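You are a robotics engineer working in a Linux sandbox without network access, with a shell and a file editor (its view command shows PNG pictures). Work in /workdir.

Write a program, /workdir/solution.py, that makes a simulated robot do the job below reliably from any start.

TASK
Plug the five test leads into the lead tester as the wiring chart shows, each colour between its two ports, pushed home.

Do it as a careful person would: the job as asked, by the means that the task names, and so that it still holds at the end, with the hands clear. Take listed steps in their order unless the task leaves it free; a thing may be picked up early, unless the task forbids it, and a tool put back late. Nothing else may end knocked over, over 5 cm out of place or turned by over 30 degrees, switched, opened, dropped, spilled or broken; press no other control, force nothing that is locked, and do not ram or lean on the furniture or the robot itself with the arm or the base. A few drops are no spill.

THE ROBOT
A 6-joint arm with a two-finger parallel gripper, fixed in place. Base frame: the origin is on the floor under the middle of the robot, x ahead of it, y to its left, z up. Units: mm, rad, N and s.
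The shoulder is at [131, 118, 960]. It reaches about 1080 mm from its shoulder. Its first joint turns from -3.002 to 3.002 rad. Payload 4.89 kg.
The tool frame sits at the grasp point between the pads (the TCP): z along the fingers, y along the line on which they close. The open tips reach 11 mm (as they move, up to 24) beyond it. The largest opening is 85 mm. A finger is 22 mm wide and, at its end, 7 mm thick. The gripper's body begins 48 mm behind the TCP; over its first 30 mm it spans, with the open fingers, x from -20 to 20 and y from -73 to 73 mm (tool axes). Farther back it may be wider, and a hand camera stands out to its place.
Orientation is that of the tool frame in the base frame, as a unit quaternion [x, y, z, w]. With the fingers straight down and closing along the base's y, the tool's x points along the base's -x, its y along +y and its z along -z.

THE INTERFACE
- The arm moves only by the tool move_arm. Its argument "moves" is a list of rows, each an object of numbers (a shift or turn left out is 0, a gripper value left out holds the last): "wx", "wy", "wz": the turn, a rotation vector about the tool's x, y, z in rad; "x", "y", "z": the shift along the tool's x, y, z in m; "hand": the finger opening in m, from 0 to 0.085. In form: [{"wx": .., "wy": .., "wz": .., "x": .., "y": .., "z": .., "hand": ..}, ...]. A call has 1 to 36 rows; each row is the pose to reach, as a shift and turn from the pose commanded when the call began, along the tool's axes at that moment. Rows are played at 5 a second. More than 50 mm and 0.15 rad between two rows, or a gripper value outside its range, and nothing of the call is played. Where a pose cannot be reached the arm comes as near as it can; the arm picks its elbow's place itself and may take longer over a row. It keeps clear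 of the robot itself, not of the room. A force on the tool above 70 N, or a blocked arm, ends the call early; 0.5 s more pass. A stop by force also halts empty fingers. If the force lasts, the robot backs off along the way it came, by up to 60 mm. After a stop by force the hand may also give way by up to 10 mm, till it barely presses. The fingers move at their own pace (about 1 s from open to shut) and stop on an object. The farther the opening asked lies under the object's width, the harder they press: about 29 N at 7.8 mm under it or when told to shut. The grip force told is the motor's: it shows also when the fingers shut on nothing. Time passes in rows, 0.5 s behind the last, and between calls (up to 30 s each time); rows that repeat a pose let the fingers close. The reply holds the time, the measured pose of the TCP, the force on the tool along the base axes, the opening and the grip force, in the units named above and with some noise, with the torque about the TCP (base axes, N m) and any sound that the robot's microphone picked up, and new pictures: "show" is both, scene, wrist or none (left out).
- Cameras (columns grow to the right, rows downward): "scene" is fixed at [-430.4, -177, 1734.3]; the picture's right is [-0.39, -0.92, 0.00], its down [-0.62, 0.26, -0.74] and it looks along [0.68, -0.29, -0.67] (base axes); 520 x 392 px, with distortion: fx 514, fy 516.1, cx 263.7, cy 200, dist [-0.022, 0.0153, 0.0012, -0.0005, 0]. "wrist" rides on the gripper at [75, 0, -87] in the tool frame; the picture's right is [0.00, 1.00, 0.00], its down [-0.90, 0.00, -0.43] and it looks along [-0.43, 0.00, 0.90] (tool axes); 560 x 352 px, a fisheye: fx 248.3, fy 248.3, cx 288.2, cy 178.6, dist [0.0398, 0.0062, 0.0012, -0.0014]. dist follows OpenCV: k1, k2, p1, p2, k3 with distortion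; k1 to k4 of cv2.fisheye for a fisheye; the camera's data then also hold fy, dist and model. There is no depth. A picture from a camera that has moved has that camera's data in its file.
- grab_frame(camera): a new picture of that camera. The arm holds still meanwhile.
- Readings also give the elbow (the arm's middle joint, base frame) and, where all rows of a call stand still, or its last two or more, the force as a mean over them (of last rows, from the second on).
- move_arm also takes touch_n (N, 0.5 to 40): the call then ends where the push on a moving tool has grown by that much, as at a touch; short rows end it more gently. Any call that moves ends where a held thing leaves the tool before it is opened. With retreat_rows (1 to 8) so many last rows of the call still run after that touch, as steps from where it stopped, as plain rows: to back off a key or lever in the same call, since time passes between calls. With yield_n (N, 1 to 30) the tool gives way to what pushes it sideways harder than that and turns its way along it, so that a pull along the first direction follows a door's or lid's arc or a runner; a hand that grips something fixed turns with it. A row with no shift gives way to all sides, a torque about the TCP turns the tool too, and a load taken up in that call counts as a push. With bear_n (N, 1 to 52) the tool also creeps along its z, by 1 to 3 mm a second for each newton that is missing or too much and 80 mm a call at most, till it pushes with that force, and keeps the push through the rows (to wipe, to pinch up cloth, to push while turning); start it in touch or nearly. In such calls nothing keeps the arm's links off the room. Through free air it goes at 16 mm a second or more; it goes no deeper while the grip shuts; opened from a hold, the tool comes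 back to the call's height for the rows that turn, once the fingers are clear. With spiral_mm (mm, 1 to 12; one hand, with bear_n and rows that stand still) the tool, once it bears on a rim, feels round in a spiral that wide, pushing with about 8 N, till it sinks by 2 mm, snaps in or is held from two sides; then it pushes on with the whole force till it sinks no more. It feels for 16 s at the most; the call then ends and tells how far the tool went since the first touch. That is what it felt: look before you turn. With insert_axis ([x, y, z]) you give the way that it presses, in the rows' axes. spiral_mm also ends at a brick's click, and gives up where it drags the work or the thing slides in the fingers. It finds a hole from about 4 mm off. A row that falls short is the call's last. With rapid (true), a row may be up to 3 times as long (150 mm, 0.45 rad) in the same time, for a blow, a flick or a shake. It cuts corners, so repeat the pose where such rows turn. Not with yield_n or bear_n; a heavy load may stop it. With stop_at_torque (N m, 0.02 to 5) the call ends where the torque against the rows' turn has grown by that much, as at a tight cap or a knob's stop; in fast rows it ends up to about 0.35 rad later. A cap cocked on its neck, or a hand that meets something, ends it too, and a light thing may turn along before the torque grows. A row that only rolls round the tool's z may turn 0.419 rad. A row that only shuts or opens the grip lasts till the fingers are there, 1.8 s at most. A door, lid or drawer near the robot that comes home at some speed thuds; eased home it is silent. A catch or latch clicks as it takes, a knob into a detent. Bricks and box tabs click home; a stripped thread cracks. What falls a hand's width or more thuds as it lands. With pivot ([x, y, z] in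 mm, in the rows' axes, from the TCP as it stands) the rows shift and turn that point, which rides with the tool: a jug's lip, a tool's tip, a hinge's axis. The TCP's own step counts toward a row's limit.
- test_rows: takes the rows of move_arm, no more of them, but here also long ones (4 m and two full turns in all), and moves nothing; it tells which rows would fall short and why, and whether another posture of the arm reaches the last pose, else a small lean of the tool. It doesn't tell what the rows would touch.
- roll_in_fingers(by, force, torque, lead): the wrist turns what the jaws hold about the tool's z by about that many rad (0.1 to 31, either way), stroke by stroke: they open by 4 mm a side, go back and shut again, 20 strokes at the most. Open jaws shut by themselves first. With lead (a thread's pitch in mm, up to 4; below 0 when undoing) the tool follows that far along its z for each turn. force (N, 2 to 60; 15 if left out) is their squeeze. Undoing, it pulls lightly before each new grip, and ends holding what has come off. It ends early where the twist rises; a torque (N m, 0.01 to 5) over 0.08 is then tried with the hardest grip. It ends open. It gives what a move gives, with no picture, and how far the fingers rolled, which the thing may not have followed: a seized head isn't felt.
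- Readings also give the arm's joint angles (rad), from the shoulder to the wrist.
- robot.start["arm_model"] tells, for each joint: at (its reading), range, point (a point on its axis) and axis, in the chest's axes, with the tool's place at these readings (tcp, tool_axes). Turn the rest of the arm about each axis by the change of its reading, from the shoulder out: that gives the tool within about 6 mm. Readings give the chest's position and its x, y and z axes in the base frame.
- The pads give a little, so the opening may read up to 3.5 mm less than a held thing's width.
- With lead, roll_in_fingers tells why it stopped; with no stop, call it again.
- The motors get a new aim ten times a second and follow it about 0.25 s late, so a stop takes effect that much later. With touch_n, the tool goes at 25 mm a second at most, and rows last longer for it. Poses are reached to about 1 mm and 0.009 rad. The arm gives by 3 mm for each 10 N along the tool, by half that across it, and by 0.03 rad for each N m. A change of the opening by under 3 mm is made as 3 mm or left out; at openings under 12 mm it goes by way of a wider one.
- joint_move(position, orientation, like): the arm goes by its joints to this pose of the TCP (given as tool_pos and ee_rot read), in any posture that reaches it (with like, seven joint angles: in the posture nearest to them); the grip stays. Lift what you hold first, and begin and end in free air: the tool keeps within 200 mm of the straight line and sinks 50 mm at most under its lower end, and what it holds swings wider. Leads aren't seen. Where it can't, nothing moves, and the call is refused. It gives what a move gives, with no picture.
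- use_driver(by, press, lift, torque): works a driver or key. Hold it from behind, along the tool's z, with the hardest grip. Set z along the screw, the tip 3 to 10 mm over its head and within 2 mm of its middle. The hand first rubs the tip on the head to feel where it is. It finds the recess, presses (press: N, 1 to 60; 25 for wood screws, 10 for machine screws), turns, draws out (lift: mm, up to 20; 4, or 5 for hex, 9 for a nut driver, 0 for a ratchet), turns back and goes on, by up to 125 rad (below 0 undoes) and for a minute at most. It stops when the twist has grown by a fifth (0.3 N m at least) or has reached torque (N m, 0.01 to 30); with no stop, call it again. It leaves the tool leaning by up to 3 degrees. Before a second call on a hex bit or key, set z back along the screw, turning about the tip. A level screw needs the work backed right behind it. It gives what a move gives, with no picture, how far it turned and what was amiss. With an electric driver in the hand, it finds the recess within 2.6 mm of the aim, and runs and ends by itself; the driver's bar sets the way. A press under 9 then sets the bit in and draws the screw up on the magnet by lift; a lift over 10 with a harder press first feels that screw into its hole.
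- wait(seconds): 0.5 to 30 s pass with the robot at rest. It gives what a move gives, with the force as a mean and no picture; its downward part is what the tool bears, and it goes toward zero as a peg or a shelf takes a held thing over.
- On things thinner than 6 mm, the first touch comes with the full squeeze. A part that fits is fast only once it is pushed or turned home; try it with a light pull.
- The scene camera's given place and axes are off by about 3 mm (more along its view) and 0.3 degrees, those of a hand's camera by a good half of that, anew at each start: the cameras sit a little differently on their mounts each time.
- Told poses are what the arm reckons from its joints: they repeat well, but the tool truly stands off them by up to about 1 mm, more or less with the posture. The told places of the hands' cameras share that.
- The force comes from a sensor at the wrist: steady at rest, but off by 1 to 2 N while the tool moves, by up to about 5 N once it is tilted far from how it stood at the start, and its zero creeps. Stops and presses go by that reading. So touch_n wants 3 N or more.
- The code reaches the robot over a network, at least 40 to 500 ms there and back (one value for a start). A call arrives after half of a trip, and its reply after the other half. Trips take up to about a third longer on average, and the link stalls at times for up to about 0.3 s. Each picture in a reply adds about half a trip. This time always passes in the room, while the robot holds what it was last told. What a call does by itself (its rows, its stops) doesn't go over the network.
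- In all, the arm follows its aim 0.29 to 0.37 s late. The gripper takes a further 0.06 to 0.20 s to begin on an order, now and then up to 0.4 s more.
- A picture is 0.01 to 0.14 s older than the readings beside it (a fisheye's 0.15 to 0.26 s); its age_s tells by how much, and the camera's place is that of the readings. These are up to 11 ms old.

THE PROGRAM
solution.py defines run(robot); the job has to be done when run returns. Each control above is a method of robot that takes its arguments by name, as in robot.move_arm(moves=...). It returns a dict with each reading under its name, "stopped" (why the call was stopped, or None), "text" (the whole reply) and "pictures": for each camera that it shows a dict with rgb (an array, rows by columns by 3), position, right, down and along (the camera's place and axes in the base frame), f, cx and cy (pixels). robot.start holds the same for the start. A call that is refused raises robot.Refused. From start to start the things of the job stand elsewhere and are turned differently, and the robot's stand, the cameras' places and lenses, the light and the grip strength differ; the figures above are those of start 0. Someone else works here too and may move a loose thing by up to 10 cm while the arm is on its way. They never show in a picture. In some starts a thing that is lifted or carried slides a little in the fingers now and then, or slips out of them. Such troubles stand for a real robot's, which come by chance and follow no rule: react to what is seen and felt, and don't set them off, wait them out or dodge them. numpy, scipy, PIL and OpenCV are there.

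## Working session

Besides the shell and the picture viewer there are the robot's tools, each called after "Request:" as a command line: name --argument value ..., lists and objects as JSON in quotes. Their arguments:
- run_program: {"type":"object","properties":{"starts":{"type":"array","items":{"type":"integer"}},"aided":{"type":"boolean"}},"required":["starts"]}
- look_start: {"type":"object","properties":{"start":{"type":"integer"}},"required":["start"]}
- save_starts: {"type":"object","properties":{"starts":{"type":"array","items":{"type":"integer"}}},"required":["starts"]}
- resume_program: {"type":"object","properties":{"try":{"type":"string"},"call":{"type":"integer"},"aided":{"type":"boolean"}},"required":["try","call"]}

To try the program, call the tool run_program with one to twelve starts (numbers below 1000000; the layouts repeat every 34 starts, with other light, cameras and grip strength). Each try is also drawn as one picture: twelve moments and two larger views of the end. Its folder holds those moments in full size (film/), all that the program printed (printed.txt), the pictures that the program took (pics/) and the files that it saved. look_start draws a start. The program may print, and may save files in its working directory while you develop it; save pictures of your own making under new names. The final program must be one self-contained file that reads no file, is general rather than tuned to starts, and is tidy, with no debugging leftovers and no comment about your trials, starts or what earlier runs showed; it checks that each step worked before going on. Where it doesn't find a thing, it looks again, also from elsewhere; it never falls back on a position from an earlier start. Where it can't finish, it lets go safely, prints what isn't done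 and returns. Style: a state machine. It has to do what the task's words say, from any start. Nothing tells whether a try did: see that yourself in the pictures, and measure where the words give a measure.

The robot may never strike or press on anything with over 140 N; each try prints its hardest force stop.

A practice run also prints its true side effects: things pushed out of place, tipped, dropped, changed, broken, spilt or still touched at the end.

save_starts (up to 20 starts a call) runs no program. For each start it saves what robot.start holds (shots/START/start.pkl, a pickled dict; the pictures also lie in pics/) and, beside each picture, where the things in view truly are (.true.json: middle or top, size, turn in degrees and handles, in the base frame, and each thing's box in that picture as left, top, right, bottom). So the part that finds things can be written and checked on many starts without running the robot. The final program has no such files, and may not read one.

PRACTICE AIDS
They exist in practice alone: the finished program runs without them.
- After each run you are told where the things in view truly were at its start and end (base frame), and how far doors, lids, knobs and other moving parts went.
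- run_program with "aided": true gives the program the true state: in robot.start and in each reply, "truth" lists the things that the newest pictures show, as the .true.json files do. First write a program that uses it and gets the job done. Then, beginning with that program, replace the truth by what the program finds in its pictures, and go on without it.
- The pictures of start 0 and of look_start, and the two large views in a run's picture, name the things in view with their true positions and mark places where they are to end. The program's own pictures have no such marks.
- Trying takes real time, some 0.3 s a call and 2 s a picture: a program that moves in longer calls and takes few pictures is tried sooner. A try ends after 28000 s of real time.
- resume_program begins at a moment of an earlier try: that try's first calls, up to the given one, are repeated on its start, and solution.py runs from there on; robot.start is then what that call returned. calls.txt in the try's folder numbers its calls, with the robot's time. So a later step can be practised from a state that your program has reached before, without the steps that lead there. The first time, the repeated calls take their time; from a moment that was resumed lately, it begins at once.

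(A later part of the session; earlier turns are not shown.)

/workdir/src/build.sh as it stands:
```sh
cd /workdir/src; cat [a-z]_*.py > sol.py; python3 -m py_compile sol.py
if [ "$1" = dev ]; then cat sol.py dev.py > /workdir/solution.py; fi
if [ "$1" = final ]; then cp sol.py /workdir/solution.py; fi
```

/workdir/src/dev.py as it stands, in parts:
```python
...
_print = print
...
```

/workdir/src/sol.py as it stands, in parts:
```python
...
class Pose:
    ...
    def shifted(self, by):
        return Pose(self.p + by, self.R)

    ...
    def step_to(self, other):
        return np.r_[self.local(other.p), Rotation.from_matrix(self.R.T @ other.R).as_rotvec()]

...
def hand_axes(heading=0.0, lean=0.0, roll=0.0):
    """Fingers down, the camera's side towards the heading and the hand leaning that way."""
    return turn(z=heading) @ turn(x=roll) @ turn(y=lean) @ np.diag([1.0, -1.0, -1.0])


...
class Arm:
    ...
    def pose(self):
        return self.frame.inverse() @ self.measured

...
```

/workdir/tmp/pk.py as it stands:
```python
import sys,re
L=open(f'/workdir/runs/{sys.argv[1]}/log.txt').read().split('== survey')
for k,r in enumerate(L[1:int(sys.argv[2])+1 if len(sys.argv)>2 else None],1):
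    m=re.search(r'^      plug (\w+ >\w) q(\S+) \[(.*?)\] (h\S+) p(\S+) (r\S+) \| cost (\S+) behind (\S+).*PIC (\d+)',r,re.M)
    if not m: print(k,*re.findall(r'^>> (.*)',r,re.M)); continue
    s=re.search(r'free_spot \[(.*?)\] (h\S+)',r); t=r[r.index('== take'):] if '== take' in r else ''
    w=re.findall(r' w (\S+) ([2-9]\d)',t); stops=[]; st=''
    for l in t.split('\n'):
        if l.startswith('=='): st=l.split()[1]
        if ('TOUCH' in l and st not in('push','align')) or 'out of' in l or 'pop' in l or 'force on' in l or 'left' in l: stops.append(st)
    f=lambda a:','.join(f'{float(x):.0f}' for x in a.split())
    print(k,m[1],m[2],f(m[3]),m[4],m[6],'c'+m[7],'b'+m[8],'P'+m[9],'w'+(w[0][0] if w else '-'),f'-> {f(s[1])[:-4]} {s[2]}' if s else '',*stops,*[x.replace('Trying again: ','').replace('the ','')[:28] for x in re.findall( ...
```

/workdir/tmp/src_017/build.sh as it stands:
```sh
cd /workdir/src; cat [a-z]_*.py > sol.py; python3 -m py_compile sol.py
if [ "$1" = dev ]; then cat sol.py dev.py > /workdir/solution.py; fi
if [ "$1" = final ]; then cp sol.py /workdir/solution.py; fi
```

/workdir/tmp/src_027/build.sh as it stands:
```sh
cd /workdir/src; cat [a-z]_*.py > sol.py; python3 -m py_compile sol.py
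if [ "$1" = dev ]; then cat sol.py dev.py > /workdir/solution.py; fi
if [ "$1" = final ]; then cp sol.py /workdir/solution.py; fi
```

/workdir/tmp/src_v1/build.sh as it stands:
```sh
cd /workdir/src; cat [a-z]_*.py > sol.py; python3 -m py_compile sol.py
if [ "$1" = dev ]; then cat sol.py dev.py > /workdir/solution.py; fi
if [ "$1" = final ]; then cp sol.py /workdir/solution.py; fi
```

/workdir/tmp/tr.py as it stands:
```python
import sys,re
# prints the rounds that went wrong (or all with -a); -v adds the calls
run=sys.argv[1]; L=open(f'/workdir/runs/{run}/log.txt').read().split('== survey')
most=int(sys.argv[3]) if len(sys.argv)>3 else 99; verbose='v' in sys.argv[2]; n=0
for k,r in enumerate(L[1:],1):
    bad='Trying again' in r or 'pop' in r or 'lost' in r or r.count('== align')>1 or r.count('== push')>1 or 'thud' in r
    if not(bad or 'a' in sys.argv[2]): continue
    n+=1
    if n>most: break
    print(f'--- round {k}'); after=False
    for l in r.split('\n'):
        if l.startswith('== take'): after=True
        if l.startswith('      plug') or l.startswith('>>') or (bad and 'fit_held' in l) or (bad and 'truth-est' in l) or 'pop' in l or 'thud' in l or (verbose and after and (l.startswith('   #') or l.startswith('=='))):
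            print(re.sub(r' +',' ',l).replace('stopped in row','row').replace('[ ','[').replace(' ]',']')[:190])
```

```bash
cd /workdir/src; cat f_plan.py g_arm.py dev.py
```

```text
# ---------------------------------------------------------------- planning a grasp

def plug_points(pose):
    return pose.apply(np.vstack([grid(np.linspace(middle - half[0], middle + half[0], count),
                                      np.linspace(-half[1], half[1], 4), (-half[2], half[2])).reshape(-1, 3)
                                 for (middle, half), count in ((NOSE, 3), (BODY, 6), (COLLAR, 2))]))


def tester_points():
    length = np.arange(-TESTER_HALF_LENGTH, TESTER_HALF_LENGTH + 1, 4)
    return np.vstack([grid([0], length, np.linspace(TABLE, LID, 9)).reshape(-1, 3),
                      grid(np.linspace(-TESTER_DEPTH, -6, 7), length, [LID]).reshape(-1, 3)])


def overlap(points, opening, grow):
    """How deep points, in the tool's frame, lie in the way of a gripper grown by a margin."""
    x, y, z = points.T
    out = np.abs(y) - opening / 2
    across = hand_underside(np.where(out < -grow, 0, opening / 2 + np.maximum(out - grow, 0)), opening)
    along = np.interp(np.abs(x) - grow, (11, 11.5, 15, 15.5, 21, 21.5, 48, 49),
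                      (30, -10, -10, -45, -45, -78, -78, -999))
    camera = np.where((x > 40) & (x < 105) & (np.abs(y) < 35), -60, -999)
    return np.maximum(np.minimum(across, along), camera) - z


def priced(**choices):
    """Every combination of choices, cheapest first; each choice comes with what it costs."""
    combinations = itertools.product(*(choice.items() for choice in choices.values()))
    return sorted(((sum(cost for _, cost in combination), dict(zip(choices, (value for value, _ in combination))))
                   for combination in combinations), key=lambda option: option[0])


# Grasps that can take a plug straight to its port, and those that only serve to lay it down afresh.
DIRECT_GRASPS = priced(
    behind={7.5: 0, 5.5: 0.5, 10.5: 0.4, 13: 1.3}, lean={0.22: 0, 0.35: 0.15, 0.05: 0.4, 0.5: 0.8},
    yaw={0: 0, -0.16: 0.6, 0.16: 0.6}, opening={27: 0, 23: 0.2, 20: 0.6, 36: 0.7},
    aside={0: 0, -3: 0.3, 3: 0.3}, clearance={1.2: 0, 4.5: 0.7})
PLUG_GRASPS = priced(
    behind={4: 0, -4: 0.3, 13: 0.3, -12: 0.9}, lean={0.22: 0, 0: 0.2, 0.5: 0.3},
    yaw={0: 0, -0.4: 0.8, 0.4: 0.8}, roll={0: 0, -0.25: 0.8, 0.25: 0.8},
    opening={27: 0, 21: 0.4, 38: 0.5}, clearance={1.2: 0, 4.5: 0.5})
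CORD_GRASPS = priced(
    behind={length: 1.2 + length / 60 for length in (33, 43, 53, 68, 83, 98, 113, 133, 153, 178)},
    lean={0: 0, 0.25: 0.5, 0.5: 1}, yaw={0: 0, -0.5: 0.7, 0.5: 0.7}, roll={0: 0, -0.25: 1, 0.25: 1},
    opening={17: 0, 13: 0.3}, clearance={0.0: 0})
ENTRIES = np.array([(0, 0, 0)] + [(way * np.cos(side), way * np.sin(side), 0) for way in (7, 14, 21, 30)
                                  for side in np.arange(12) * np.pi / 6])


@dataclass
class Grasp:
    """Where the fingers shut. With an entry they first come down shut, that far beside `hover`,
    and move over and open there, so that raised cords stay outside the jaws.
    `plug` is the plug's pose, as it would be on a straight cord if the cord is what they take."""
    tool: Pose
    hover: Pose
    opening: float
    behind: float
    plug: Pose = None
    entry: np.ndarray = None
    cost: float = 0.0

    @property
    def on_cord(self):
        return self.behind > 25


class GraspPlanner:
    """Weighs ways to take one plug among the tester, the other plugs and the cords."""

    def __init__(self, arm, plug, loose, seated, failed):
        self.arm, self.plug, self.failed = arm, plug, failed
        others = [other for other in loose if other is not plug]
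        self.solid = np.vstack([tester_points()] + [plug_points(other.pose) for other in seated])
        self.solid = self.solid[np.abs(self.solid[:, 1] - plug.pose.p[1]) < 260]
        self.loose = np.vstack([np.zeros((0, 3))] + [plug_points(other.pose) for other in others])
        self.own = plug_points(plug.pose)

        own_cord = in_half_steps(plug.cord)
        cords = np.vstack([np.zeros((0, 3))] + [in_half_steps(other.cord) for other in others + seated
                                                if other.colour != plug.colour])
        for mate in others + seated:
            if mate.colour == plug.colour:
                points = in_half_steps(mate.cord)
                cords = np.vstack([cords, points[cKDTree(own_cord).query(points)[0] > 5]])
        self.cords = np.vstack([own_cord, cords])
        self.behind = np.r_[COLLAR_END + np.arange(len(own_cord)) * CORD_STEP / 2, np.full(len(cords), np.inf)]

    def place(self, behind, lean, yaw, opening, clearance, roll=0.0, aside=0.0, direct=False):
        """The grasp for these choices and how far the fingers' ends pass its point; None if there is none."""
        pose, cord = self.plug.pose, self.plug.cord
        if behind < 25:
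            point, heading, top = pose.apply([behind, 0, 0]), pose.heading, self.own[:, 2].max()
            lean -= np.arcsin(pose.R[2, 0])
            tilt = self.plug.roll
            if abs(tilt) > 0.75 and not direct:
                tilt -= np.copysign(np.pi / 2, tilt)
            roll += np.interp(abs(tilt), (0, 0.3, 0.55, 0.95), (0, 0.14, 0.18, 0.45)) * np.sign(tilt)
        else:
            index = round((behind - COLLAR_END) / CORD_STEP)
            if index + 2 >= len(cord):
                return None, 0
            point, (ahead, left, _) = cord[index], cord[index + 2] - cord[index - 2]
            heading, top = np.arctan2(left, ahead), cord[index - 2:index + 3, 2].max() + 3
        heading += yaw
        facing = Pose(point, turn(z=heading))
        if abs(heading) > (MOST_HEADING if behind < 25 else 1.8):
            heading, roll = heading - np.copysign(np.pi, heading), -roll
        axes = hand_axes(heading, np.clip(lean, -0.25, 0.52), roll)
        corner = np.abs(axes[2, :2]) @ [PAD, opening / 2 + 7.5]
        beyond = min((point[2] - TABLE - clearance - corner) / -axes[2, 2], 7.0)
        tool = Pose(point + axes @ [0, aside, beyond - FINGER_TIP], axes)
        lowest = tool.apply([0, 0, FINGER_TIP])[2] - np.abs(axes[2, :2]) @ [PAD, 7.5]
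        hover = tool.shifted(axes[:, 2] * (top + 2 - lowest) / axes[2, 2])
        return Grasp(tool, hover, opening, behind, pose if behind < 25 else facing @ Pose((-behind, 0, 0))), beyond

    def crowding(self, grasp):
        """What it costs to have the open fingers here, among plugs and low cords."""
        tool, opening = grasp.tool, grasp.opening

        def between(points):
            return (np.abs(points) < [PAD + 2, opening / 2, np.inf]).all(1) & (points[:, 2] < FINGER_TIP + 1.5)

        def hits(points, grow, depth=0.5):
            return overlap(points, opening, grow) > depth

        def share(flags):
            return min(flags.sum() / 3, 1)

        solid = tool.local(self.solid)
        if hits(solid, 3, -2).any() or between(solid).any():
            return np.inf
        loose = tool.local(self.loose)
        plugs = np.vstack([loose, tool.local(self.own)])
        cost = (8 * hits(plugs, 0.5).any() + hits(plugs, 2).any() + 0.4 * hits(plugs, 3.5).any()
                + 8 * between(loose).any())

        cords = tool.local(self.cords)
        low = grasp.hover.local(self.cords)[:, 2] > FINGER_TIP - 3
        taken = np.abs(self.behind - max(grasp.behind, COLLAR_END)) < 25
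        trapped = share(between(cords[low & ~taken]))
        if grasp.on_cord and trapped:
            return np.inf
        by_finger = np.abs(cords[:, 1]) < opening / 2 + 13
        return (cost + 6 * trapped + 2.5 * share(hits(cords[low], 1, -2)) + 0.6 * share(hits(cords[low], 3.5, -2.5))
                + 0.5 * share(hits(cords[~by_finger], 0, 8)))

    def way_in(self, grasp):
        """The best entry past raised cords and its cost; no entry if none is near."""
        cords = grasp.hover.local(self.cords)
        raised = ((cords[:, 2] < FINGER_TIP + 1) & (np.abs(cords[:, :2]) < 60).all(1)
                  & (np.abs(self.behind - max(grasp.behind, COLLAR_END)) >= 25))
        stiffness = np.interp(self.cords[raised, 0], (35, 70), (3, 1))
        cords, outer = cords[raised, :2], np.array([PAD + 2, grasp.opening / 2 + 12])
        if not (np.abs(cords) < outer + 2).all(1).any():
            return None, 0
        entries = (ENTRIES @ grasp.hover.R)[:, None, :2]
        shut = np.array([PAD, 8.5])
        gaps = np.abs(cords - entries) - shut
        swept = ((cords > np.minimum(-outer, entries - shut)) & (cords < np.maximum(outer, entries + shut))).all(2)
        pushed = np.take_along_axis(outer - cords * np.sign(cords - entries), gaps.argmax(2)[..., None], 2)[..., 0]
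        costs = (np.interp(gaps.max(2).min(1), (1, 4, 8), (8, 1.5, 0)) + 0.03 * np.linalg.norm(ENTRIES, axis=1)
                 + 0.03 * (swept * pushed * stiffness).max(1))
        for index in np.argsort(costs)[:8]:
            first = grasp.hover.shifted(ENTRIES[index])
            if (overlap(first.local(self.solid), 10, 3).max() < -2
                    and not (overlap(first.local(self.loose), 0, 2) > 0).any()):
                return ENTRIES[index], 0.3 + costs[index]
        return None, np.inf

    def cheapest(self, options, limit, port=None):
        """The cheapest of these grasps under the limit, which can go home in the port if one is given."""
        best = None
        for cost, choices in options:
            if cost >= limit:
                break
            grasp, beyond = self.place(**choices, direct=port is not None)
            if not grasp:
                continue
            tool = grasp.tool
            slack = min(self.arm.slack(tool), self.arm.slack(tool.shifted(-60 * tool.R[:, 2])))
            if port is not None:
                held = held_pose(tool, self.plug.pose)
                if not can_go_home(held, 1.5):
                    continue
                slack = min(slack, self.arm.slack((home_pose(port) @ held.inverse()).shifted([-10, 0, 0])))
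            cost += np.interp(slack, (5, 6, 30), (99, 2, 0)) + np.interp(beyond, (-3, -2.5, 0.5), (99, 3, 0))
            cost += sum(4 * np.exp(-np.linalg.norm(tool.step_to(old) / [8, 8, 8, 0.4, 0.4, 0.4]))
                        for old in self.failed)
            if cost < limit:
                cost += self.crowding(grasp)
            if cost < limit:
                grasp.entry, entry_cost = self.way_in(grasp)
                grasp.cost = cost + entry_cost
                if grasp.cost < limit:
                    limit, best = grasp.cost, grasp
        return best

    def direct(self, port, limit, most=None):
        if not self.plug.seen or abs(self.plug.roll) > 1.02:
            return None
        return self.cheapest(DIRECT_GRASPS[:most], limit, port)

    def best(self, port):
        """A grasp that goes straight to the port, unless it is much riskier than one that does not."""
        best = self.direct(port, 7)
        limit = best.cost - 3.5 if best else 25
        for options in (PLUG_GRASPS if self.plug.seen else [], CORD_GRASPS):
            other = self.cheapest(options, limit)
            if other:
                best, limit = other, other.cost
        return best


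def in_half_steps(cord):
    return np.insert(cord, np.arange(1, len(cord)), (cord[1:] + cord[:-1]) / 2, axis=0)


def held_pose(tool, plug):
    """The plug's pose in the tool's frame once the pads have centred and squared it."""
    inside = tool.inverse() @ plug
    ahead, _, deep = inside.R[:, 0]
    backwards = ahead < 0
    lean = np.arctan2(-deep, abs(ahead)) * (-1 if backwards else 1)
    return Pose(inside.p * [1, 0, 1], hand_axes(np.pi * backwards, lean).T)


def can_go_home(held, margin):
    """Whether the gripper stays off the tester with a plug, held like this, pushed home."""
    tool = Pose((HOME, 0, 0)) @ held.inverse()
    corners = tool.apply([(-PAD, 0, FINGER_TIP), (-15, 0, -10), (-15, 0, -40)])
    return held.R[0, 0] > 0 and corners[:, 0].min() > margin and -0.06 < np.arcsin(-tool.R[2, 0]) < 0.62


def crossings(start, ends, cord):
    """How often the straight way from a point to each of the ends crosses a cord, seen from above."""
    ways, points = ends - start[:2], cord[:, :2] - start[:2]
    left = np.outer(ways[:, 0], points[:, 1]) > np.outer(ways[:, 1], points[:, 0])
    part = ways @ points[1:].T / (np.sum(ways * ways, axis=1, keepdims=True) + 1e-9)
    return np.sum((left[:, 1:] != left[:, :-1]) & (part > 0) & (part < 1), axis=1)


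def free_spot(plug, grasp, port, loose, seated, earlier):
    """A pose on the table with room for the plug and the hand that lays it, away from where it lay earlier.

    Held far back on its cord, the plug is dragged there and trails behind the hand.
    The cord of a rolled plug is drawn out, since slack loops stand up and roll it.
    """
    spots = grid(np.arange(53, 260, 8.), np.arange(-205, 236, 8.)).reshape(-1, 2)
    way, behind = spots - plug.pose.p[:2], grasp.behind
    mate = next((other for other in seated if other.colour == plug.colour), None)
    draw_out = mate and plug.on_edge
    source = mate.pose.apply([80, 0, 0]) if draw_out else plug.cord[:int(max(behind, 0) / CORD_STEP) + 28][-1]
    trailing = source[:2] - spots
    if behind > 60:
        headings = np.arctan2(way[:, 1], way[:, 0])
    else:
        headings = np.clip(np.arctan2(trailing[:, 1], np.maximum(trailing[:, 0], -40) + 50), -1.3, 1.3)
    back = np.column_stack([np.cos(headings), np.sin(headings)])
    hands = spots + behind * back

    others = [other for other in loose + seated if other is not plug]
    foreign = [other.cord for other in others if other.colour != plug.colour]
    things = foreign + [other.cord[:14] for other in others] + [plug_points(other.pose) for other in others]
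    tree = cKDTree(np.vstack(things + [[(0, 0, 0)]])[:, :2])
    room = np.min([tree.query(spots + along * back)[0] for along in (-10, 5, 20)], axis=0)
    merit = (np.interp(room, (0, 22, 34), (0, 40, 52)) + np.minimum(tree.query(hands)[0], 20)
             - 0.1 * np.linalg.norm(way, axis=1) - 0.04 * np.abs(spots[:, 1] - PORT_Y[port])
             - 0.3 * np.maximum(85 - spots[:, 0], 0) - 60 * np.maximum(np.abs(headings) - 1.5, 0)
             - np.linalg.norm(hands - np.clip(hands, (80, -230), (330, 260)), axis=1)
             - 12 * sum(crossings(grasp.tool.apply([0, 0, FINGER_TIP]), hands, cord) for cord in foreign))
    for place in earlier:
        merit -= 25 * np.exp(-np.sum((spots - place[:2]) ** 2, axis=1) / 35 ** 2)
    if mate:
        drawn = np.linalg.norm(hands - mate.pose.apply([COLLAR_END, 0, 0])[:2], axis=1) + behind - COLLAR_END
        merit -= 2 * np.maximum(drawn - 365, 0)
    merit += 0.25 * np.minimum(drawn, 310) if draw_out else 0.1 * np.minimum(np.linalg.norm(trailing, axis=1), 130)
    best = merit.argmax()
    return Pose(np.r_[spots[best], TABLE + 6], turn(z=headings[best]))


# ---------------------------------------------------------------- planning the order

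def likely_cord(port, other_end):
    """Roughly where a cord will lie, seen from above, between a port and the plug at its other end."""
    start, end = np.array([HOME + COLLAR_END, PORT_Y[port]]), other_end.apply([COLLAR_END, 0, 0])[:2]
< truncated lines 287-289 >
...ulge = 4 * part * (1 - part) * outward / np.linalg.norm(outward)
    curves = start + part * (end - start) + np.arange(0, 240, 10)[:, None, None] * bulge
    lengths = np.linalg.norm(np.diff(curves, axis=1), axis=2).sum(1)
    return curves[np.abs(lengths - CORD_LENGTH + 35).argmin()]


def hindrance(plug, cord, ports, blur):
    """How much a cord, known to within `blur`, and the plugs in these ports are in the way of taking a plug."""
    x, y, _ = plug.pose.apply([7.5, 0, 0])
    nearest = np.linalg.norm(cord[:, :2] - [x, y], axis=1).min(initial=999)
    overhang = sum(np.interp(abs(y - PORT_Y[port]), (22, 48), (1, 0)) for port in ports)
    return 70 / (22 + blur) * np.exp(-(nearest / (22 + blur)) ** 2) + overhang * np.interp(x, (30, 65), (3, 0))


def twisting(plug, mate, port):
    """What it costs to begin a lead with this move: carried across its mate, a plug twists the cord into a loop."""
    way, beside = PORT_Y[port] - plug.pose.p[1], mate.pose.p[1] - plug.pose.p[1]
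    return 1.2 * (way * beside > 0 and abs(way) > 30) + 0.6 * (PORT_Y[port] * beside > 0)


def next_move(loose, seated, wiring, cost_now, reluctance):
    """The plug and port to begin with, so that cords come to lie on the waiting plugs as little as may be.

    `cost_now(plug, port)` tells what a move costs as things lie, and `reluctance(plug)` how much
    better it is put off. A lead's state is the moves made with it.
    """
    filled = {port for port in range(len(PORT_Y)) for plug in seated if abs(plug.pose.p[1] - PORT_Y[port]) < 20}

    @cache
    def moves(colour, done):
        return [(index, port) for index, plug in enumerate(loose) for port in wiring[colour]
                if plug.colour == colour and port not in filled and all(index != i and port != p for i, p in done)]

    @cache
    def in_the_way(colour, done, index):
        plug = loose[index]
        ports = [port for port in wiring[colour] if port in filled] + [port for _, port in done]
        if not done:
            cords = [other.cord for other in loose + seated if other.colour == colour and other is not plug]
            return hindrance(plug, np.vstack(cords + [np.zeros((0, 3))]), ports, 0)
        if len(ports) == 2:
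            return hindrance(plug, likely_cord(ports[0], home_pose(ports[1])), ports, 15)
        mates = [other for k, other in enumerate(loose) if other.colour == colour and k != done[0][0]]
        if not mates:
            return hindrance(plug, np.zeros((0, 2)), ports, 0)
        cord = likely_cord(ports[0], mates[0].pose)
        if plug is mates[0]:
            dragged = max(np.linalg.norm(cord[0] - cord[-1]) - 120, 0)
            return hindrance(plug, cord[:25], ports, 15) + 0.007 * dragged
        return hindrance(plug, cord, ports, 20)

    def crossing(done, index, port):
        mates = [other for other in loose if other.colour == loose[index].colour and other is not loose[index]]
        return twisting(loose[index], mates[0], port) if mates and not done else 0

    @cache
    def peril(colour, done):
        """What it costs to leave a lead half done where other cords may sweep its loose plug off the table."""
        waiting = moves(colour, done)
        return np.interp(loose[waiting[0][0]].pose.p[1] - TABLE_END, (45, 105), (3, 0)) if len(waiting) == 1 else 0

    def successors(state):
        perils = [peril(colour, done) for colour, done in zip(COLOURS, state)]
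        return [(index, port, crossing(done, index, port) + sum(perils) - perils[k],
                 state[:k] + (done + ((index, port),),) + state[k + 1:])
                for k, done in enumerate(state) for index, port in moves(COLOURS[k], done)]

    def foreseen(state, index):
        return sum(in_the_way(colour, done, index) for colour, done in zip(COLOURS, state))

    @cache
    def to_go(state):
        return min((foreseen(state, index) + extra + to_go(after) for index, _, extra, after in successors(state)),
                   default=0)

    def lasting(index):
        """The part of a plug's present cost that waiting will not cure."""
        plug = loose[index]
        cords = [other.cord for other in loose if other.colour != plug.colour]
        if hindrance(plug, np.vstack(cords + [np.zeros((0, 3))]), [], 0) > 0.5:
            return 0
        return max(min(now[index, port] for k, port in now if k == index) - foreseen(start, index), 0)

    start = ((),) * len(COLOURS)
    now = {(index, port): cost_now(loose[index], port) for index, port, _, _ in successors(start)}
    costs = {(index, port): now[index, port] - lasting(index) + reluctance(loose[index]) + extra + to_go(after)
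             for index, port, extra, after in successors(start)}
    index, port = min(costs, key=costs.get)
    return loose[index], port


# ---------------------------------------------------------------- the arm

def tool_pose(reply):
    return Pose(reply["tool_pos"], Rotation.from_quat(reply["ee_rot"]).as_matrix())


class Arm:
    """Moves the tool through poses given in a frame of choice, and keeps track of its aim."""

    def __init__(self, robot):
        self.robot = robot
        self.frame = Pose()
        self.reply = robot.start
        self.heard = ""
        self.camera_error = np.zeros(3)
        self.aim = self.measured
        self.aim_readings = 1

        model = robot.start["arm_model"]
        points, axes = np.array(model["point"]), np.array(model["axis"])
        in_plane = points - np.outer(points @ axes[1], axes[1])
        self.shoulder = points[0] + robot.start["chest position"]
        self.side_offset = (points[6] - points[0]) @ axes[1]
        self.wrist_offset = (points[6] - points[5]) @ axes[5]
        self.hand_length = (model["tcp"] - points[5]) @ axes[6]
        self.length = np.linalg.norm(np.diff(in_plane[[1, 3, 4]], axis=0), axis=1).sum()
        self.roll_range = model["range"][6]

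    @property
    def measured(self):
        return tool_pose(self.reply)

    @property
    def pose(self):
        return self.frame.inverse() @ self.measured

    @property
    def width(self):
        return self.reply["gripper_width"]

    @property
    def grips(self):
        return self.reply["gripper_force"] > 5 and self.width > 1.5

    @property
    def force(self):
        return np.array(self.reply.get("mean force", self.reply["force"])) @ self.frame.R

    def slack(self, pose):
        """How much farther the arm could stretch than this pose needs."""
        tool = self.frame @ pose
        wrist = tool.apply([0, 0, -self.hand_length]) - self.shoulder
        swing = np.arctan2(wrist[1], wrist[0]) - np.arctan2(self.side_offset, np.hypot(*wrist[:2]))
        side = turn(z=swing)[:, 1]
        link = np.cross(side, tool.R[:, 2])
        end = wrist - self.side_offset * side - self.wrist_offset * link / np.linalg.norm(link)
        return self.length - np.linalg.norm(end)

    def path(self, poses, pace):
        """Steps from the aim through the poses, turning the way that the last joint allows."""
        steps, here, roll = [], self.aim, self.reply["joint angles"][6]
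        for pose in poses:
            step = here.step_to(self.frame @ pose)
            if abs(step[5]) > 1.5 and not self.roll_range[0] < roll + step[5] < self.roll_range[1]:
                step[3:] *= 1 - 2 * np.pi / np.linalg.norm(step[3:])
            count = int(max(np.linalg.norm(step[:3]) / pace, np.linalg.norm(step[3:]) / 0.13)) + 1
            steps += [here.stepped(step * (k + 1) / count) for k in range(count)]
            here, roll = steps[-1], roll + step[5]
        return steps

    def move(self, *poses, hand=None, pace=40.0, hold=0, show="none", **stops):
        """Goes through the poses; False if something ended the move early."""
        steps = self.path(poses, pace) or [self.aim]
        steps += steps[-1:] * hold
        self.heard = ""
        while steps:
            part, steps = steps[:22], steps[22:]
            rows = [dict(zip(("x", "y", "z", "wx", "wy", "wz"),
                             (self.aim.step_to(step) / [1e3, 1e3, 1e3, 1, 1, 1]).tolist())) for step in part]
            if hand is not None:
                rows[0]["hand"] = hand / 1e3
            self.reply = self.robot.move_arm(moves=rows, show="none" if steps else show, **stops)
            self.heard += " ".join(line for line in self.reply["text"].split("\n") if line.startswith("heard"))
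            if self.reply["stopped"] or "out of reach" in self.reply["text"]:
                self.aim, self.aim_readings = self.measured, 0
                return False
            self.aim = part[-1]
        if hold and np.linalg.norm(self.force) < 4:
            self.aim_readings = min(self.aim_readings + 1, 4)
            self.aim = self.aim.stepped(self.aim.step_to(self.measured) / self.aim_readings)
        return True

    def look(self, *poses, **options):
        """Goes through the poses and takes a picture with the hand's camera."""
        if not self.move(*poses, hold=2, show="wrist", **options):
            self.move(hold=1, show="wrist")
        picture = self.reply["pictures"]["wrist"]
        picture = dict(picture, position=picture["position"] + self.camera_error)
        return View(picture, self.frame, self.measured, self.width)

    def correct_camera(self, shift):
        """Things truly stand this far from where the hand's camera showed them, and so does the frame."""
        self.camera_error = self.camera_error + self.frame.R @ shift
        self.frame = self.frame @ Pose(shift)

    def in_reach(self, pose, target):
        """The pose, swung about the target towards the robot as far as it takes to reach it."""
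        towards = (self.frame.local(self.shoulder) - pose.p) * [1, 1, 0]
        axis = np.cross([0, 0, 1], towards) / np.linalg.norm(towards)
        for angle in np.arange(0, 0.8, 0.05):
            swing = turn(*(axis * angle))
            swung = Pose(target + swing @ (pose.p - target), swing @ pose.R)
            swung.p[2] = max(swung.p[2], pose.p[2] + 40 * angle)
            if self.slack(swung) > 20:
                break
        return swung




# ======== development harness (not part of the final file)
import pickle as _pk, time as _time, sys as _sys
np.set_printoptions(suppress=True, precision=2, linewidth=200)
_LOG = []; _TROUBLES = []
def _log(*a):
    _LOG.append(' '.join(str(x) for x in a))
    with open('log.txt', 'a') as f: f.write(_LOG[-1] + '\n')
_print = print
def print(*a):
    _log('>>', *a)
    if not str(a[0]).startswith(('The ', 'Wiring')) : _TROUBLES.append(' '.join(a).replace('Trying again: ','').replace('the ',''))
def _d(p):
    return f'{p.p.round(1)} h{np.degrees(p.heading):.0f} p{np.degrees(np.arcsin(p.R[2,0])):.1f} r{np.degrees(np.arctan2(p.R[2,1],p.R[2,2])):.0f}'
class _Spy:
    def __init__(s, r): s.r = r; s.start = r.start; s.n = 0; s.k = 0; s.job = None; s.Refused = r.Refused; s.truth = []
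    def __getattr__(s, name):
        def call(**kw):
            r = getattr(s.r, name)(**kw); s.n += 1
            F = s.job.arm.frame; pic = ''
            if r.get('pictures'):
                s.k += 1; pic = f'PIC {s.k}'; s.truth = r.get('truth', [])
                q = {k: v for k, v in r.items() if k != 'pictures'}; q['frame'] = (F.p, F.R)
                q['pictures'] = {c: {k: v for k, v in p.items() if k != 'rgb'} for c, p in r['pictures'].items()}
                with open('pics.pkl', 'ab') as f: _pk.dump((s.k, q), f)
            if 'tool_pos' in r:
                extra = [l[:60] for l in r['text'].split('\n') if l.startswith(('heard', 'out of'))]
                _log(f'   #{s.n} t{r["t"]}', F.local(r['tool_pos']).round(1), 'F', (np.array(r.get('mean force', r['force'])) @ F.R).round(1), 'w', r['gripper_width'], r['gripper_force'], pic, *extra, (r['stopped'] or '').replace('the force on the tool changed by as much as was asked','TOUCH')[:50])
            return r
        return call
def _wrap(name, fmt):
    f = globals()[name]
    def g(*a, **k):
        r = f(*a, **k); _log('     ', name, fmt(r, *a)); return r
    globals()[name] = g
_wrap('fit_held', lambda r, v, c, e, s: f'q{r.quality:.2f} moved {e.step_to(r.pose)*[1,1,1,57,57,57]}')
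_wrap('free_spot', lambda r, *a: _d(r))
_wrap('far_end', lambda r, *a: r and f'{_d(r.pose)} n{len(r.cord)} hangs {r.hangs}')
_RESUME = None
def _truth_out(spy, job):
    tr = [job.arm.frame.local(x['centre']) for x in spy.truth if x['name'].endswith('plug')]
    return tr
def run(robot):
    spy = _Spy(robot); job = Job(spy); spy.job = job
    state = job.find_tester; count = Counter(); t0 = _time.process_time()
    if _RESUME:
        job.arm.frame = Pose(*_RESUME); state = job.survey
        job.wiring = dict(yellow=(0, 6), blue=(1, 8), red=(2, 5), green=(3, 9), black=(4, 7))
    while state:
        name = state.__name__; t = _time.process_time(); count[name] += 1
        _log(f'== {name} (call {spy.n})')
        try:
            state = state()
        except (robot.Refused, ArithmeticError, LookupError, ValueError, cv2.error) as fault:
            import traceback; _log(traceback.format_exc())
            state = job.after_fault(state, fault); continue
        if name in ('survey', 'check_all'):
            _log('      ports', *(f'{PORT_NAMES[k]}:{sticks_out(p):.1f}/{p.quality:.2f}' for k, p in sorted(job.filled.items())))
        if name == 'choose':
            for p in job.loose: _log('      loose', p.colour, f'q{p.quality:.2f}', _d(p.pose), '<<' + PORT_NAMES[job.port] if p is job.plug else '')
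        if name == 'inspect' and state == job.take:
            g = job.grasp
            _log('      plug', job.plug.colour, '>' + PORT_NAMES[job.port], f'q{job.plug.quality:.2f}', _d(job.plug.pose), f'| cost {g.cost:.1f} behind {g.behind} open {g.opening} entry {None if g.entry is None else g.entry[:2].round()} tool', _d(Pose(g.tool.p, g.tool.R @ np.diag([1., -1, -1]))), 'PIC', spy.k)
            with open('scenes.pkl', 'ab') as f:
                _pk.dump((spy.k, job.port, [[(p.colour, p.pose.p, p.pose.R, p.quality, p.cord) for p in group] for group in (job.loose, job.seated)], (g.tool.p, g.tool.R, g.opening, g.entry)), f)
        if name in ('align', 'push') and job.held is not None:
            m = job.arm.pose @ job.held
            tr = [(job.arm.frame.local(x['centre']), x['tilt'] - 90) for x in spy.truth if x['name'].endswith('plug')]
            tr = min(tr, key=lambda x: np.linalg.norm(x[0] - m.p)) if tr and name == 'align' else None
            _log('      held', _d(job.held @ Pose(R=np.diag([1., -1, -1]))), f'depth {job.depth():.1f}', f'truth-est {tr[0]-m.p} pitch {-tr[1]} est {np.degrees(np.arcsin(m.R[2,0])):.1f}' if tr else '')
        if _time.process_time() - t > 6: _log(f'      cpu {_time.process_time()-t:.1f}')
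    _print('; '.join(_TROUBLES)[-700:])
    _print(*(f'{k} {count[k]}' for k in ('survey', 'search', 'take', 'align', 'push', 'park', 'press')), f'pics {spy.k} cpu {_time.process_time()-t0:.0f}')
```

```bash
cd /workdir/tmp; python3 tr.py 040_start1020 av 200 | head -150; python3 pk.py 040_start1020
```

```text
--- round 1
 plug green >E q0.77 [105.1 -203.2 -29.2] h48 p6.8 r-50 | cost 0.0 behind 7.5 open 27 entry None tool [105.3 -190.2 -7.7] h46 p-5.3 r-23 PIC 33
== take (call 33)
 #34 t885.5 [91.6 -170.5 47.8] F [-0.2 -0.3 -1.6] w 27.4 0.1 
 #35 t889.5 [105. -190.3 -7.3] F [-0.7 -0.1 -1.] w 27.4 0.1 
 #36 t891.0 [105. -190.3 -7.3] F [-0.5 -0.1 -1.1] w 16.6 31.5 
 #37 t892.5 [112.3 -194.4 -4.5] F [-0.6 0.8 -1.] w 16.6 31.2 
 #38 t894.1 [112. -194.4 -7.2] F [-0.7 0.6 -0.1] w 16.6 31.3 row 4: TOUCH; the commanded pose now li
 #39 t895.2 [112. -194.4 -7.2] F [-0.6 0.7 -0.7] w 18.0 0.1 
 #40 t896.7 [114. -193.8 -13.7] F [-0.3 0.6 -0.6] w 18.0 0.5 
 #41 t898.2 [114. -193.8 -13.7] F [-0.4 0.7 -0.7] w 11.9 31.8 
 #42 t901.0 [117.2 -189.6 20.1] F [-0.6 0.3 -1.1] w 11.9 31.7 
== park (call 42)
 #43 t916.2 [234.7 128.5 43.4] F [-0.7 -0.1 0.5] w 11.9 31.8 
 #44 t918.7 [238.5 113.9 17.9] F [0.3 -1.1 1.5] w 11.9 31.8 
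 #45 t920.6 [238.6 113.6 -4.5] F [0.3 -1. 1.7] w 11.9 31.6 
 #46 t922.1 [238.6 114.5 -4.5] F [0.4 -0.8 1.7] w 28.1 0.1 
 #47 t927.5 [201.8 93.1 87.4] F [0.9 0.5 1.2] w 26.6 0.0 
>> Trying again: the green plug was laid down to be taken afresh
--- round 2
 plug green >E q0.68 [251. 86. -25.2] h-109 p34.6 r78 | cost 0.3 behind -4 open 27 entry None tool [255. 92.6 -10.9] h-108 p14.3 r-6 PIC 39
== take (call 53)
 #54 t964.7 [267.4 108. 60.3] F [-1.2 0.5 -0.8] w 27.7 0.0 
 #55 t969.2 [254.6 93.1 -11.1] F [-0.5 0.5 -1.1] w 27.7 0.2 
 #56 t970.8 [254.7 93. -11.1] F [-0.6 0.4 -1.1] w 11.9 31.3 
 #57 t973.5 [258.9 97.6 23.2] F [-0.5 0.7 -1.3] w 11.9 32.1 
== park (call 57)
 #58 t978.3 [262.4 179.7 44.3] F [-0.3 -0.1 -0.1] w 11.9 32.0 
 #59 t980.8 [265.7 166.4 21.4] F [-2.2 3.3 1.2] w 11.9 32.0 out of reach, approached as far as the arm can: row 9 (row 9 
 #60 t982.4 [265.7 166.4 21.4] F [-2.1 3.2 1.2] w 26.6 0.0 
 #61 t986.5 [305.9 159.1 86.4] F [-2.1 3.1 1.2] w 26.6 0.0 
>> Trying again: the green plug was laid down to be taken afresh
--- round 3
 plug green >E q0.78 [230.5 138.6 -25.9] h-94 p31.8 r83 | cost 0.0 behind 4 open 27 entry None tool [231.5 139.3 -7.4] h-93 p14.3 r-3 PIC 45
== take (call 67)
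 #68 t1026.0 [236.2 155.5 58.8] F [-0.8 0.1 -1.7] w 26.6 0.1 
 #69 t1030.4 [231.3 139.4 -7.5] F [-0.3 0.3 -1.1] w 26.6 0.0 
 #70 t1031.9 [231.4 139.4 -7.6] F [-0. 0.4 -1.3] w 12.2 32.0 
 #71 t1034.6 [233.5 146.1 26.] F [-0.1 0.2 -2.3] w 12.2 31.3 
== park (call 71)
 #72 t1039.2 [239.5 223.1 43.8] F [-1.3 -1. -0.8] w 12.2 32.0 
 #73 t1046.3 [182. 138. 164.9] F [1. 0.2 -0.1] w 11.9 31.5 
 #74 t1051.4 [216. 184.4 196.6] F [0.5 -0.9 -0.7] w 11.9 32.1 
 #75 t1054.2 [228.6 202.2 208.7] F [-1. -1.7 -1.8] w 11.9 32.0 row 11: TOUCH; the commanded pose now l
 #76 t1063.1 [243.3 212.1 22.5] F [-2.8 1.7 -1.8] w 11.9 31.8 out of reach, approached as far as the arm can: row 18 (row 
 #77 t1064.6 [243. 212.1 22.6] F [-2.4 2.3 -1.5] w 26.6 0.1 
 #78 t1065.5 [244.1 213.1 23.6] F [-2.6 1.8 -0.9] w 26.6 0.1 out of reach, approached as far as the arm can: row 1 (row 1 
 #79 t1067.1 [244.1 213.1 23.6] F [-2.7 1.7 -0.9] w 44.6 0.1 out of reach, approached as far as the arm can: row 1 (row 1 
 #80 t1068.0 [244.1 213.1 23.6] F [-2.8 1.9 -0.9] w 44.6 0.0 out of reach, approached as far as the arm can: row 1 (row 1 
 #81 t1068.9 [244.1 213.1 23.6] F [-2.6 2.3 -0.8] w 44.6 0.1 out of reach, approached as far as the arm can: row 1 (row 1 
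 #82 t1069.8 [244.1 213.1 23.6] F [-2.3 1.9 -1.] w 44.6 0.1 out of reach, approached as far as the arm can: row 1 (row 1 
>> Trying again: the green plug was laid down to be taken afresh
--- round 4
 plug green >E q0.78 [265.4 204.7 -31.] h-92 p2.8 r24 | cost 0.0 behind 7.5 open 27 entry None tool [261.7 193.7 -10.3] h-91 p-9.7 r9 PIC 51
== take (call 88)
 #89 t1108.8 [251.6 184.3 47.1] F [0.2 -0. -0.6] w 26.6 0.2 
 #90 t1112.5 [261.7 193.6 -10.] F [0.6 -0.3 0.1] w 26.6 0.0 
 #91 t1114.0 [261.7 193.5 -9.9] F [0.8 -0.3 0.4] w 15.8 31.1 
 #92 t1115.2 [264.7 192.3 -6.7] F [0.1 0.8 -0.4] w 15.8 31.3 
 #93 t1117.9 [264.2 186.7 27.9] F [0.3 0.7 -0.3] w 15.8 31.4 
== carry (call 93)
 #94 t1126.9 [82.7 208.5 50.8] F [-0.3 0.7 -0.7] w 15.5 31.5 
== align (call 94)
 #95 t1129.4 [52.7 193.9 25.2] F [-0.3 0.6 -1.2] w 15.5 31.7 
 #96 t1133.9 [28.6 194.3 24.9] F [0.7 1.1 -1.] w 15.5 31.8 row 20: TOUCH; the commanded pose now l
 #97 t1135.4 [48.5 197.2 33.7] F [-0.2 0.8 -0.5] w 15.5 31.8 PIC 52 
 fit_held q0.37 moved [0.03 0.2 -0.78 0.27 -0.75 0.13]
== push (call 97)
 #98 t1137.5 [32.5 207.1 21.7] F [-0.4 0.7 -0.7] w 15.5 32.4 
 #99 t1140.0 [27.3 207.3 21.7] F [1.5 0.2 -1.8] w 15.5 31.5 row 10: TOUCH; the commanded pose now l
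 #100 t1141.7 [42.7 208. 21.6] F [-0.5 0.9 -0.9] w 15.5 31.8 
== align (call 100)
 #101 t1143.2 [50.9 194.5 25.4] F [-0.6 1. -0.6] w 15.5 32.0 
 #102 t1147.5 [28.9 194.4 24.7] F [0.9 1. -0.9] w 15.5 32.4 row 19: TOUCH; the commanded pose now l
 #103 t1149.0 [48.9 196.3 33.9] F [-0.3 1. -1.1] w 15.5 31.5 PIC 53 
 fit_held q0.43 moved [-0.02 0.14 -0.51 0.13 0.87 -0.27]
== push (call 103)
 #104 t1151.1 [33.8 209.1 22.5] F [-0.2 0.6 -0.9] w 15.5 32.0 
 #105 t1153.7 [28. 208.8 22.9] F [0.6 1.2 -0.9] w 15.5 31.7 row 10: TOUCH; the commanded pose now l
 #106 t1155.6 [27.8 209.1 22.9] F [29.5 3.1 6.7] w 15.5 31.5 
 #107 t1157.0 [29.4 209. 20.8] F [30.7 2. 5.4] w 15.5 31.8 
 #108 t1158.5 [26.3 209. 24.1] F [29.3 2.9 5.5] w 15.1 31.7 
 #109 t1159.6 [27.4 209.4 22.1] F [25.9 2. 1.] w 15.1 32.1 
 #110 t1160.9 [27.5 209.3 21.9] F [29.2 3.2 6.] w 15.1 31.6 
 #111 t1162.2 [27.5 209.6 21.8] F [27. -0.9 4.3] w 15.1 31.2 
 #112 t1163.5 [27.4 209.2 21.8] F [29.2 5.4 5.3] w 15.1 31.9 
 #113 t1165.7 [44.1 209.1 21.8] F [-0.2 0.2 -1.1] w 15.1 31.9 
== align (call 113)
 #114 t1167.2 [50.8 193.9 25.8] F [0. 0.6 -1.3] w 15.1 31.4 
 #115 t1171.4 [28.3 194. 25.5] F [1.4 0.6 -0.9] w 15.1 31.3 row 18: TOUCH; the commanded pose now l
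 #116 t1172.9 [48.2 197.2 36.1] F [-0. 0.8 -0.8] w 15.1 31.7 PIC 54 
 fit_held q0.54 moved [0.03 -0.27 0.78 0.36 1.26 -0.03]
== push (call 116)
 #117 t1174.9 [31.5 209. 23.4] F [-0.2 0.7 -0.7] w 15.1 31.7 
 #118 t1177.4 [27.3 209.2 23.] F [1.4 1.1 -0.2] w 15.1 32.1 row 10: TOUCH; the commanded pose now l
 #119 t1179.1 [41.9 208.7 21.8] F [-0.1 0.8 -1.] w 15.1 32.1 
== align (call 119)
 #120 t1180.6 [50. 194.9 24.9] F [-0.3 0.8 -1.1] w 15.1 31.6 
 #121 t1184.9 [27.6 194.7 25.] F [0.8 0.7 -1.7] w 15.1 31.9 row 18: TOUCH; the commanded pose now l
 #122 t1186.4 [46.9 197.7 36.] F [-0.4 0.8 -1.] w 15.1 31.4 PIC 55 
 fit_held q0.55 moved [0.01 -0.13 0.5 0.12 0.54 -0.02]
== push (call 122)
 #123 t1188.6 [30.7 208.4 20.2] F [-0.3 0.1 -1.3] w 15.1 31.5 
 #124 t1191.0 [27.3 207.8 21.4] F [3.2 -2.3 2.3] w 15.1 31.5 row 9: TOUCH; the commanded pose now li
 #125 t1192.5 [40.7 209.2 19.8] F [-0.6 1.1 -1.] w 15.1 31.8 
== lost_or_caught (call 125)
== park (call 125)
 #126 t1200.1 [203.4 225.7 36.4] F [-0.1 0.1 0.2] w 15.1 32.1 
 #127 t1202.3 [207.6 211. 10.6] F [0.4 0.4 -0.8] w 15.1 31.5 
 #128 t1204.2 [207.3 210.8 -11.3] F [0.3 0.9 0.3] w 15.1 32.0 
 #129 t1205.7 [207.3 210.8 -11.3] F [0.2 0.6 0.1] w 26.6 0.1 
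 #130 t1210.4 [210.6 202.2 87.1] F [0.6 0.7 -0.3] w 26.6 0.1 
>> Trying again: the green plug was laid down to be taken afresh
--- round 5
 plug green >E q0.71 [205.3 221.3 -31.2] h-77 p3.8 r20 | cost 0.0 behind 7.5 open 27 entry None tool [204.9 210.3 -10.6] h-75 p-8.7 r9 PIC 61
== take (call 136)
 #137 t1245.7 [199.1 199.5 47.1] F [0. 0.2 -0.5] w 27.4 0.0 
 #138 t1249.4 [204.4 210.4 -10.9] F [0.9 0.9 -0.4] w 27.4 0.1 
 #139 t1251.1 [204.5 210.4 -10.9] F [0.8 0.6 -0.3] w 15.5 31.8 
 #140 t1253.8 [201.9 206.2 23.] F [0.9 0. -0.5] w 15.5 32.0 
== carry (call 140)
 #141 t1260.5 [81.4 208.3 48.8] F [-0.1 1.1 -1.7] w 15.5 31.5 
== align (call 141)
 #142 t1263.0 [51.9 193.9 23.2] F [-0.3 1.2 -0.8] w 15.5 31.6 
 #143 t1267.3 [28.7 194.2 23.3] F [0.5 0.9 -1.2] w 15.5 31.6 row 19: TOUCH; the commanded pose now l
 #144 t1268.9 [48.8 197. 32.4] F [-0.3 0.7 -1.] w 15.5 31.2 PIC 62 
== push (call 144)
 #145 t1271.0 [32.9 209.4 22.] F [-0.2 0.7 -1.1] w 15.5 31.8 
 #146 t1273.6 [28.2 208.8 22.3] F [1. 0.8 -1.1] w 15.5 32.2 row 10: TOUCH; the commanded pose now l
 #147 t1275.5 [27.8 208.8 22.4] F [28.7 1.1 6.4] w 15.5 32.0 
 #148 t1276.8 [29.3 208.7 20.1] F [28.8 1.7 6.] w 15.5 31.8 
 #149 t1278.4 [21.7 207.7 22.3] F [15.2 -3.6 -0.4] w 15.1 31.6 
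 #150 t1279.7 [18.6 207.5 20.8] F [12.9 -3.1 -1.8] w 15.1 32.0 heard: snap 
 #151 t1280.8 [18.6 207.5 20.7] F [12.7 -3.1 0.4] w 15.1 31.7 
 #152 t1282.1 [18.9 207.6 20.5] F [2.1 -4.5 -2.5] w 15.1 31.7 
== release (call 152)
 #153 t1283.8 [18.9 207.5 20.5] F [-0.3 0.7 -0.9] w 24.8 0.1 
 #154 t1287.3 [29. 209.3 87.7] F [-0.3 0.7 -0.8] w 24.8 0.1 
>> The green plug is in port E.
--- round 6
>> All five leads are plugged in.
1 green >E 0.77 105,-203,-29 h48 r-50 c0.0 b7.5 P33 w16.6 -> 253,131 h-74 take
2 green >E 0.68 251,86,-25 h-109 r78 c0.3 b-4 P39 w11.9 -> 253,163 h-74 park
3 green >E 0.78 230,139,-26 h-94 r83 c0.0 b4 P45 w12.2 -> 229,203 h-74 park park park park park park park
4 green >E 0.78 265,205,-31 h-92 r24 c0.0 b7.5 P51 w15.8 -> 205,219 h-74
5 green >E 0.71 205,221,-31 h-77 r20 c0.0 b7.5 P61 w15.5  The green plug is in port E.
6 All five leads are plugged in.
```

```bash
cd /workdir; cat tmp/exp.py; grep -h "test_rows" -r runs/*/calls.txt | head -3; ls runs/040_start1020; sed -n 55,62p runs/040_start1020/calls.txt | cut -c1-400; grep -c "out of reach" runs/027_*/log.txt
```

```text
# usage: python3 exp.py RUN body.py  -> solution.py = sol.py + harness + custom run
import sys,pickle,numpy as np
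run=sys.argv[1]
f=open(f'/workdir/runs/{run}/pics.pkl','rb'); fr=[]
try:
    while len(fr)<8: fr.append(pickle.load(f)[1]['frame'])
except EOFError: pass
p,R=fr[-1]
import re
log=open(f'/workdir/runs/{run}/log.txt').read()
m=re.search(r'== feel_height.*?\n.*?\n.*?\n.*?\[\s*\S+\s+\S+\s+([\d.]+)\s*\]',log,re.S)
err=float(m.group(1))-69 if m else 0
src=open('/workdir/src/sol.py').read()+open('/workdir/src/dev.py').read()
src=src.replace('_RESUME = None',f'_RESUME = ({p.tolist()},{R.tolist()})\n_ERR={err}')
src=src.replace("job.arm.frame = Pose(*_RESUME);","job.arm.frame = Pose(*_RESUME); job.arm.camera_error = np.array([0,0,_ERR]); job.arm.correct_camera([0,%s,0]);" % __import__('os').environ.get('DY',0))
if len(sys.argv)>2:
    src+='''
def run(robot):
    spy = _Spy(robot); job = Job(spy); spy.job = job; arm = job.arm
    arm.frame = Pose(*_RESUME); arm.camera_error = np.array([0,0,_ERR])
    job.wiring = dict(yellow=(0, 6), blue=(1, 8), red=(2, 5), green=(3, 9), black=(4, 7))
'''+''.join('    '+l for l in open(sys.argv[2]))
open('/workdir/solution.py','w').write(src); print(err)
1 0.0 s test_rows
2 0.1 s test_rows
3 0.1 s test_rows
calls.txt
film
film.png
log.txt
pics
pics.pkl
printed.txt
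scenes.pkl
solution.py
55 150.9 s move_arm
56 152.4 s move_arm
57 153.7 s move_arm
58 158.2 s move_arm
59 159.7 s move_arm
60 163.4 s move_arm
61 165.4 s move_arm
62 166.9 s move_arm
runs/027_start1020/log.txt:0
runs/027_start1021/log.txt:0
runs/027_start1023/log.txt:0
runs/027_start1028/log.txt:0
runs/027_start1037/log.txt:132
runs/027_start1041/log.txt:0
runs/027_start1046/log.txt:0
runs/027_start1049/log.txt:9
runs/027_start1050/log.txt:0
runs/027_start1051/log.txt:182
runs/027_start1052/log.txt:0
runs/027_start1053/log.txt:0
```

```bash
cd /workdir; cat > tmp/body_t.py <<'EOF'
def rows_for(*poses):
    return [dict(zip(("x", "y", "z", "wx", "wy", "wz"), (arm.aim.step_to(arm.frame @ p) / [1e3, 1e3, 1e3, 1, 1, 1]).tolist())) for p in poses]
_print(arm.pose.p, arm.reply['joint angles'])
for roll in (0, 1.0, -1.0):
  for hd in (-1.3, 0, 1.3):
    lv = Pose((260, 170, 44), hand_axes(hd, 0.2))
    t = Pose((262, 166, 0), hand_axes(hd, 0.2, roll))
    r = robot.test_rows(moves=rows_for(lv, t.shifted([0,0,22]), t))
    _print(roll, hd, {k: v for k, v in r.items() if k != 'text'}, r['text'][:500])
EOF
cd src; sh build.sh; cd ../tmp; python3 exp.py 027_start1020 body_t.py
```

```text
1.7999999999999972
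```

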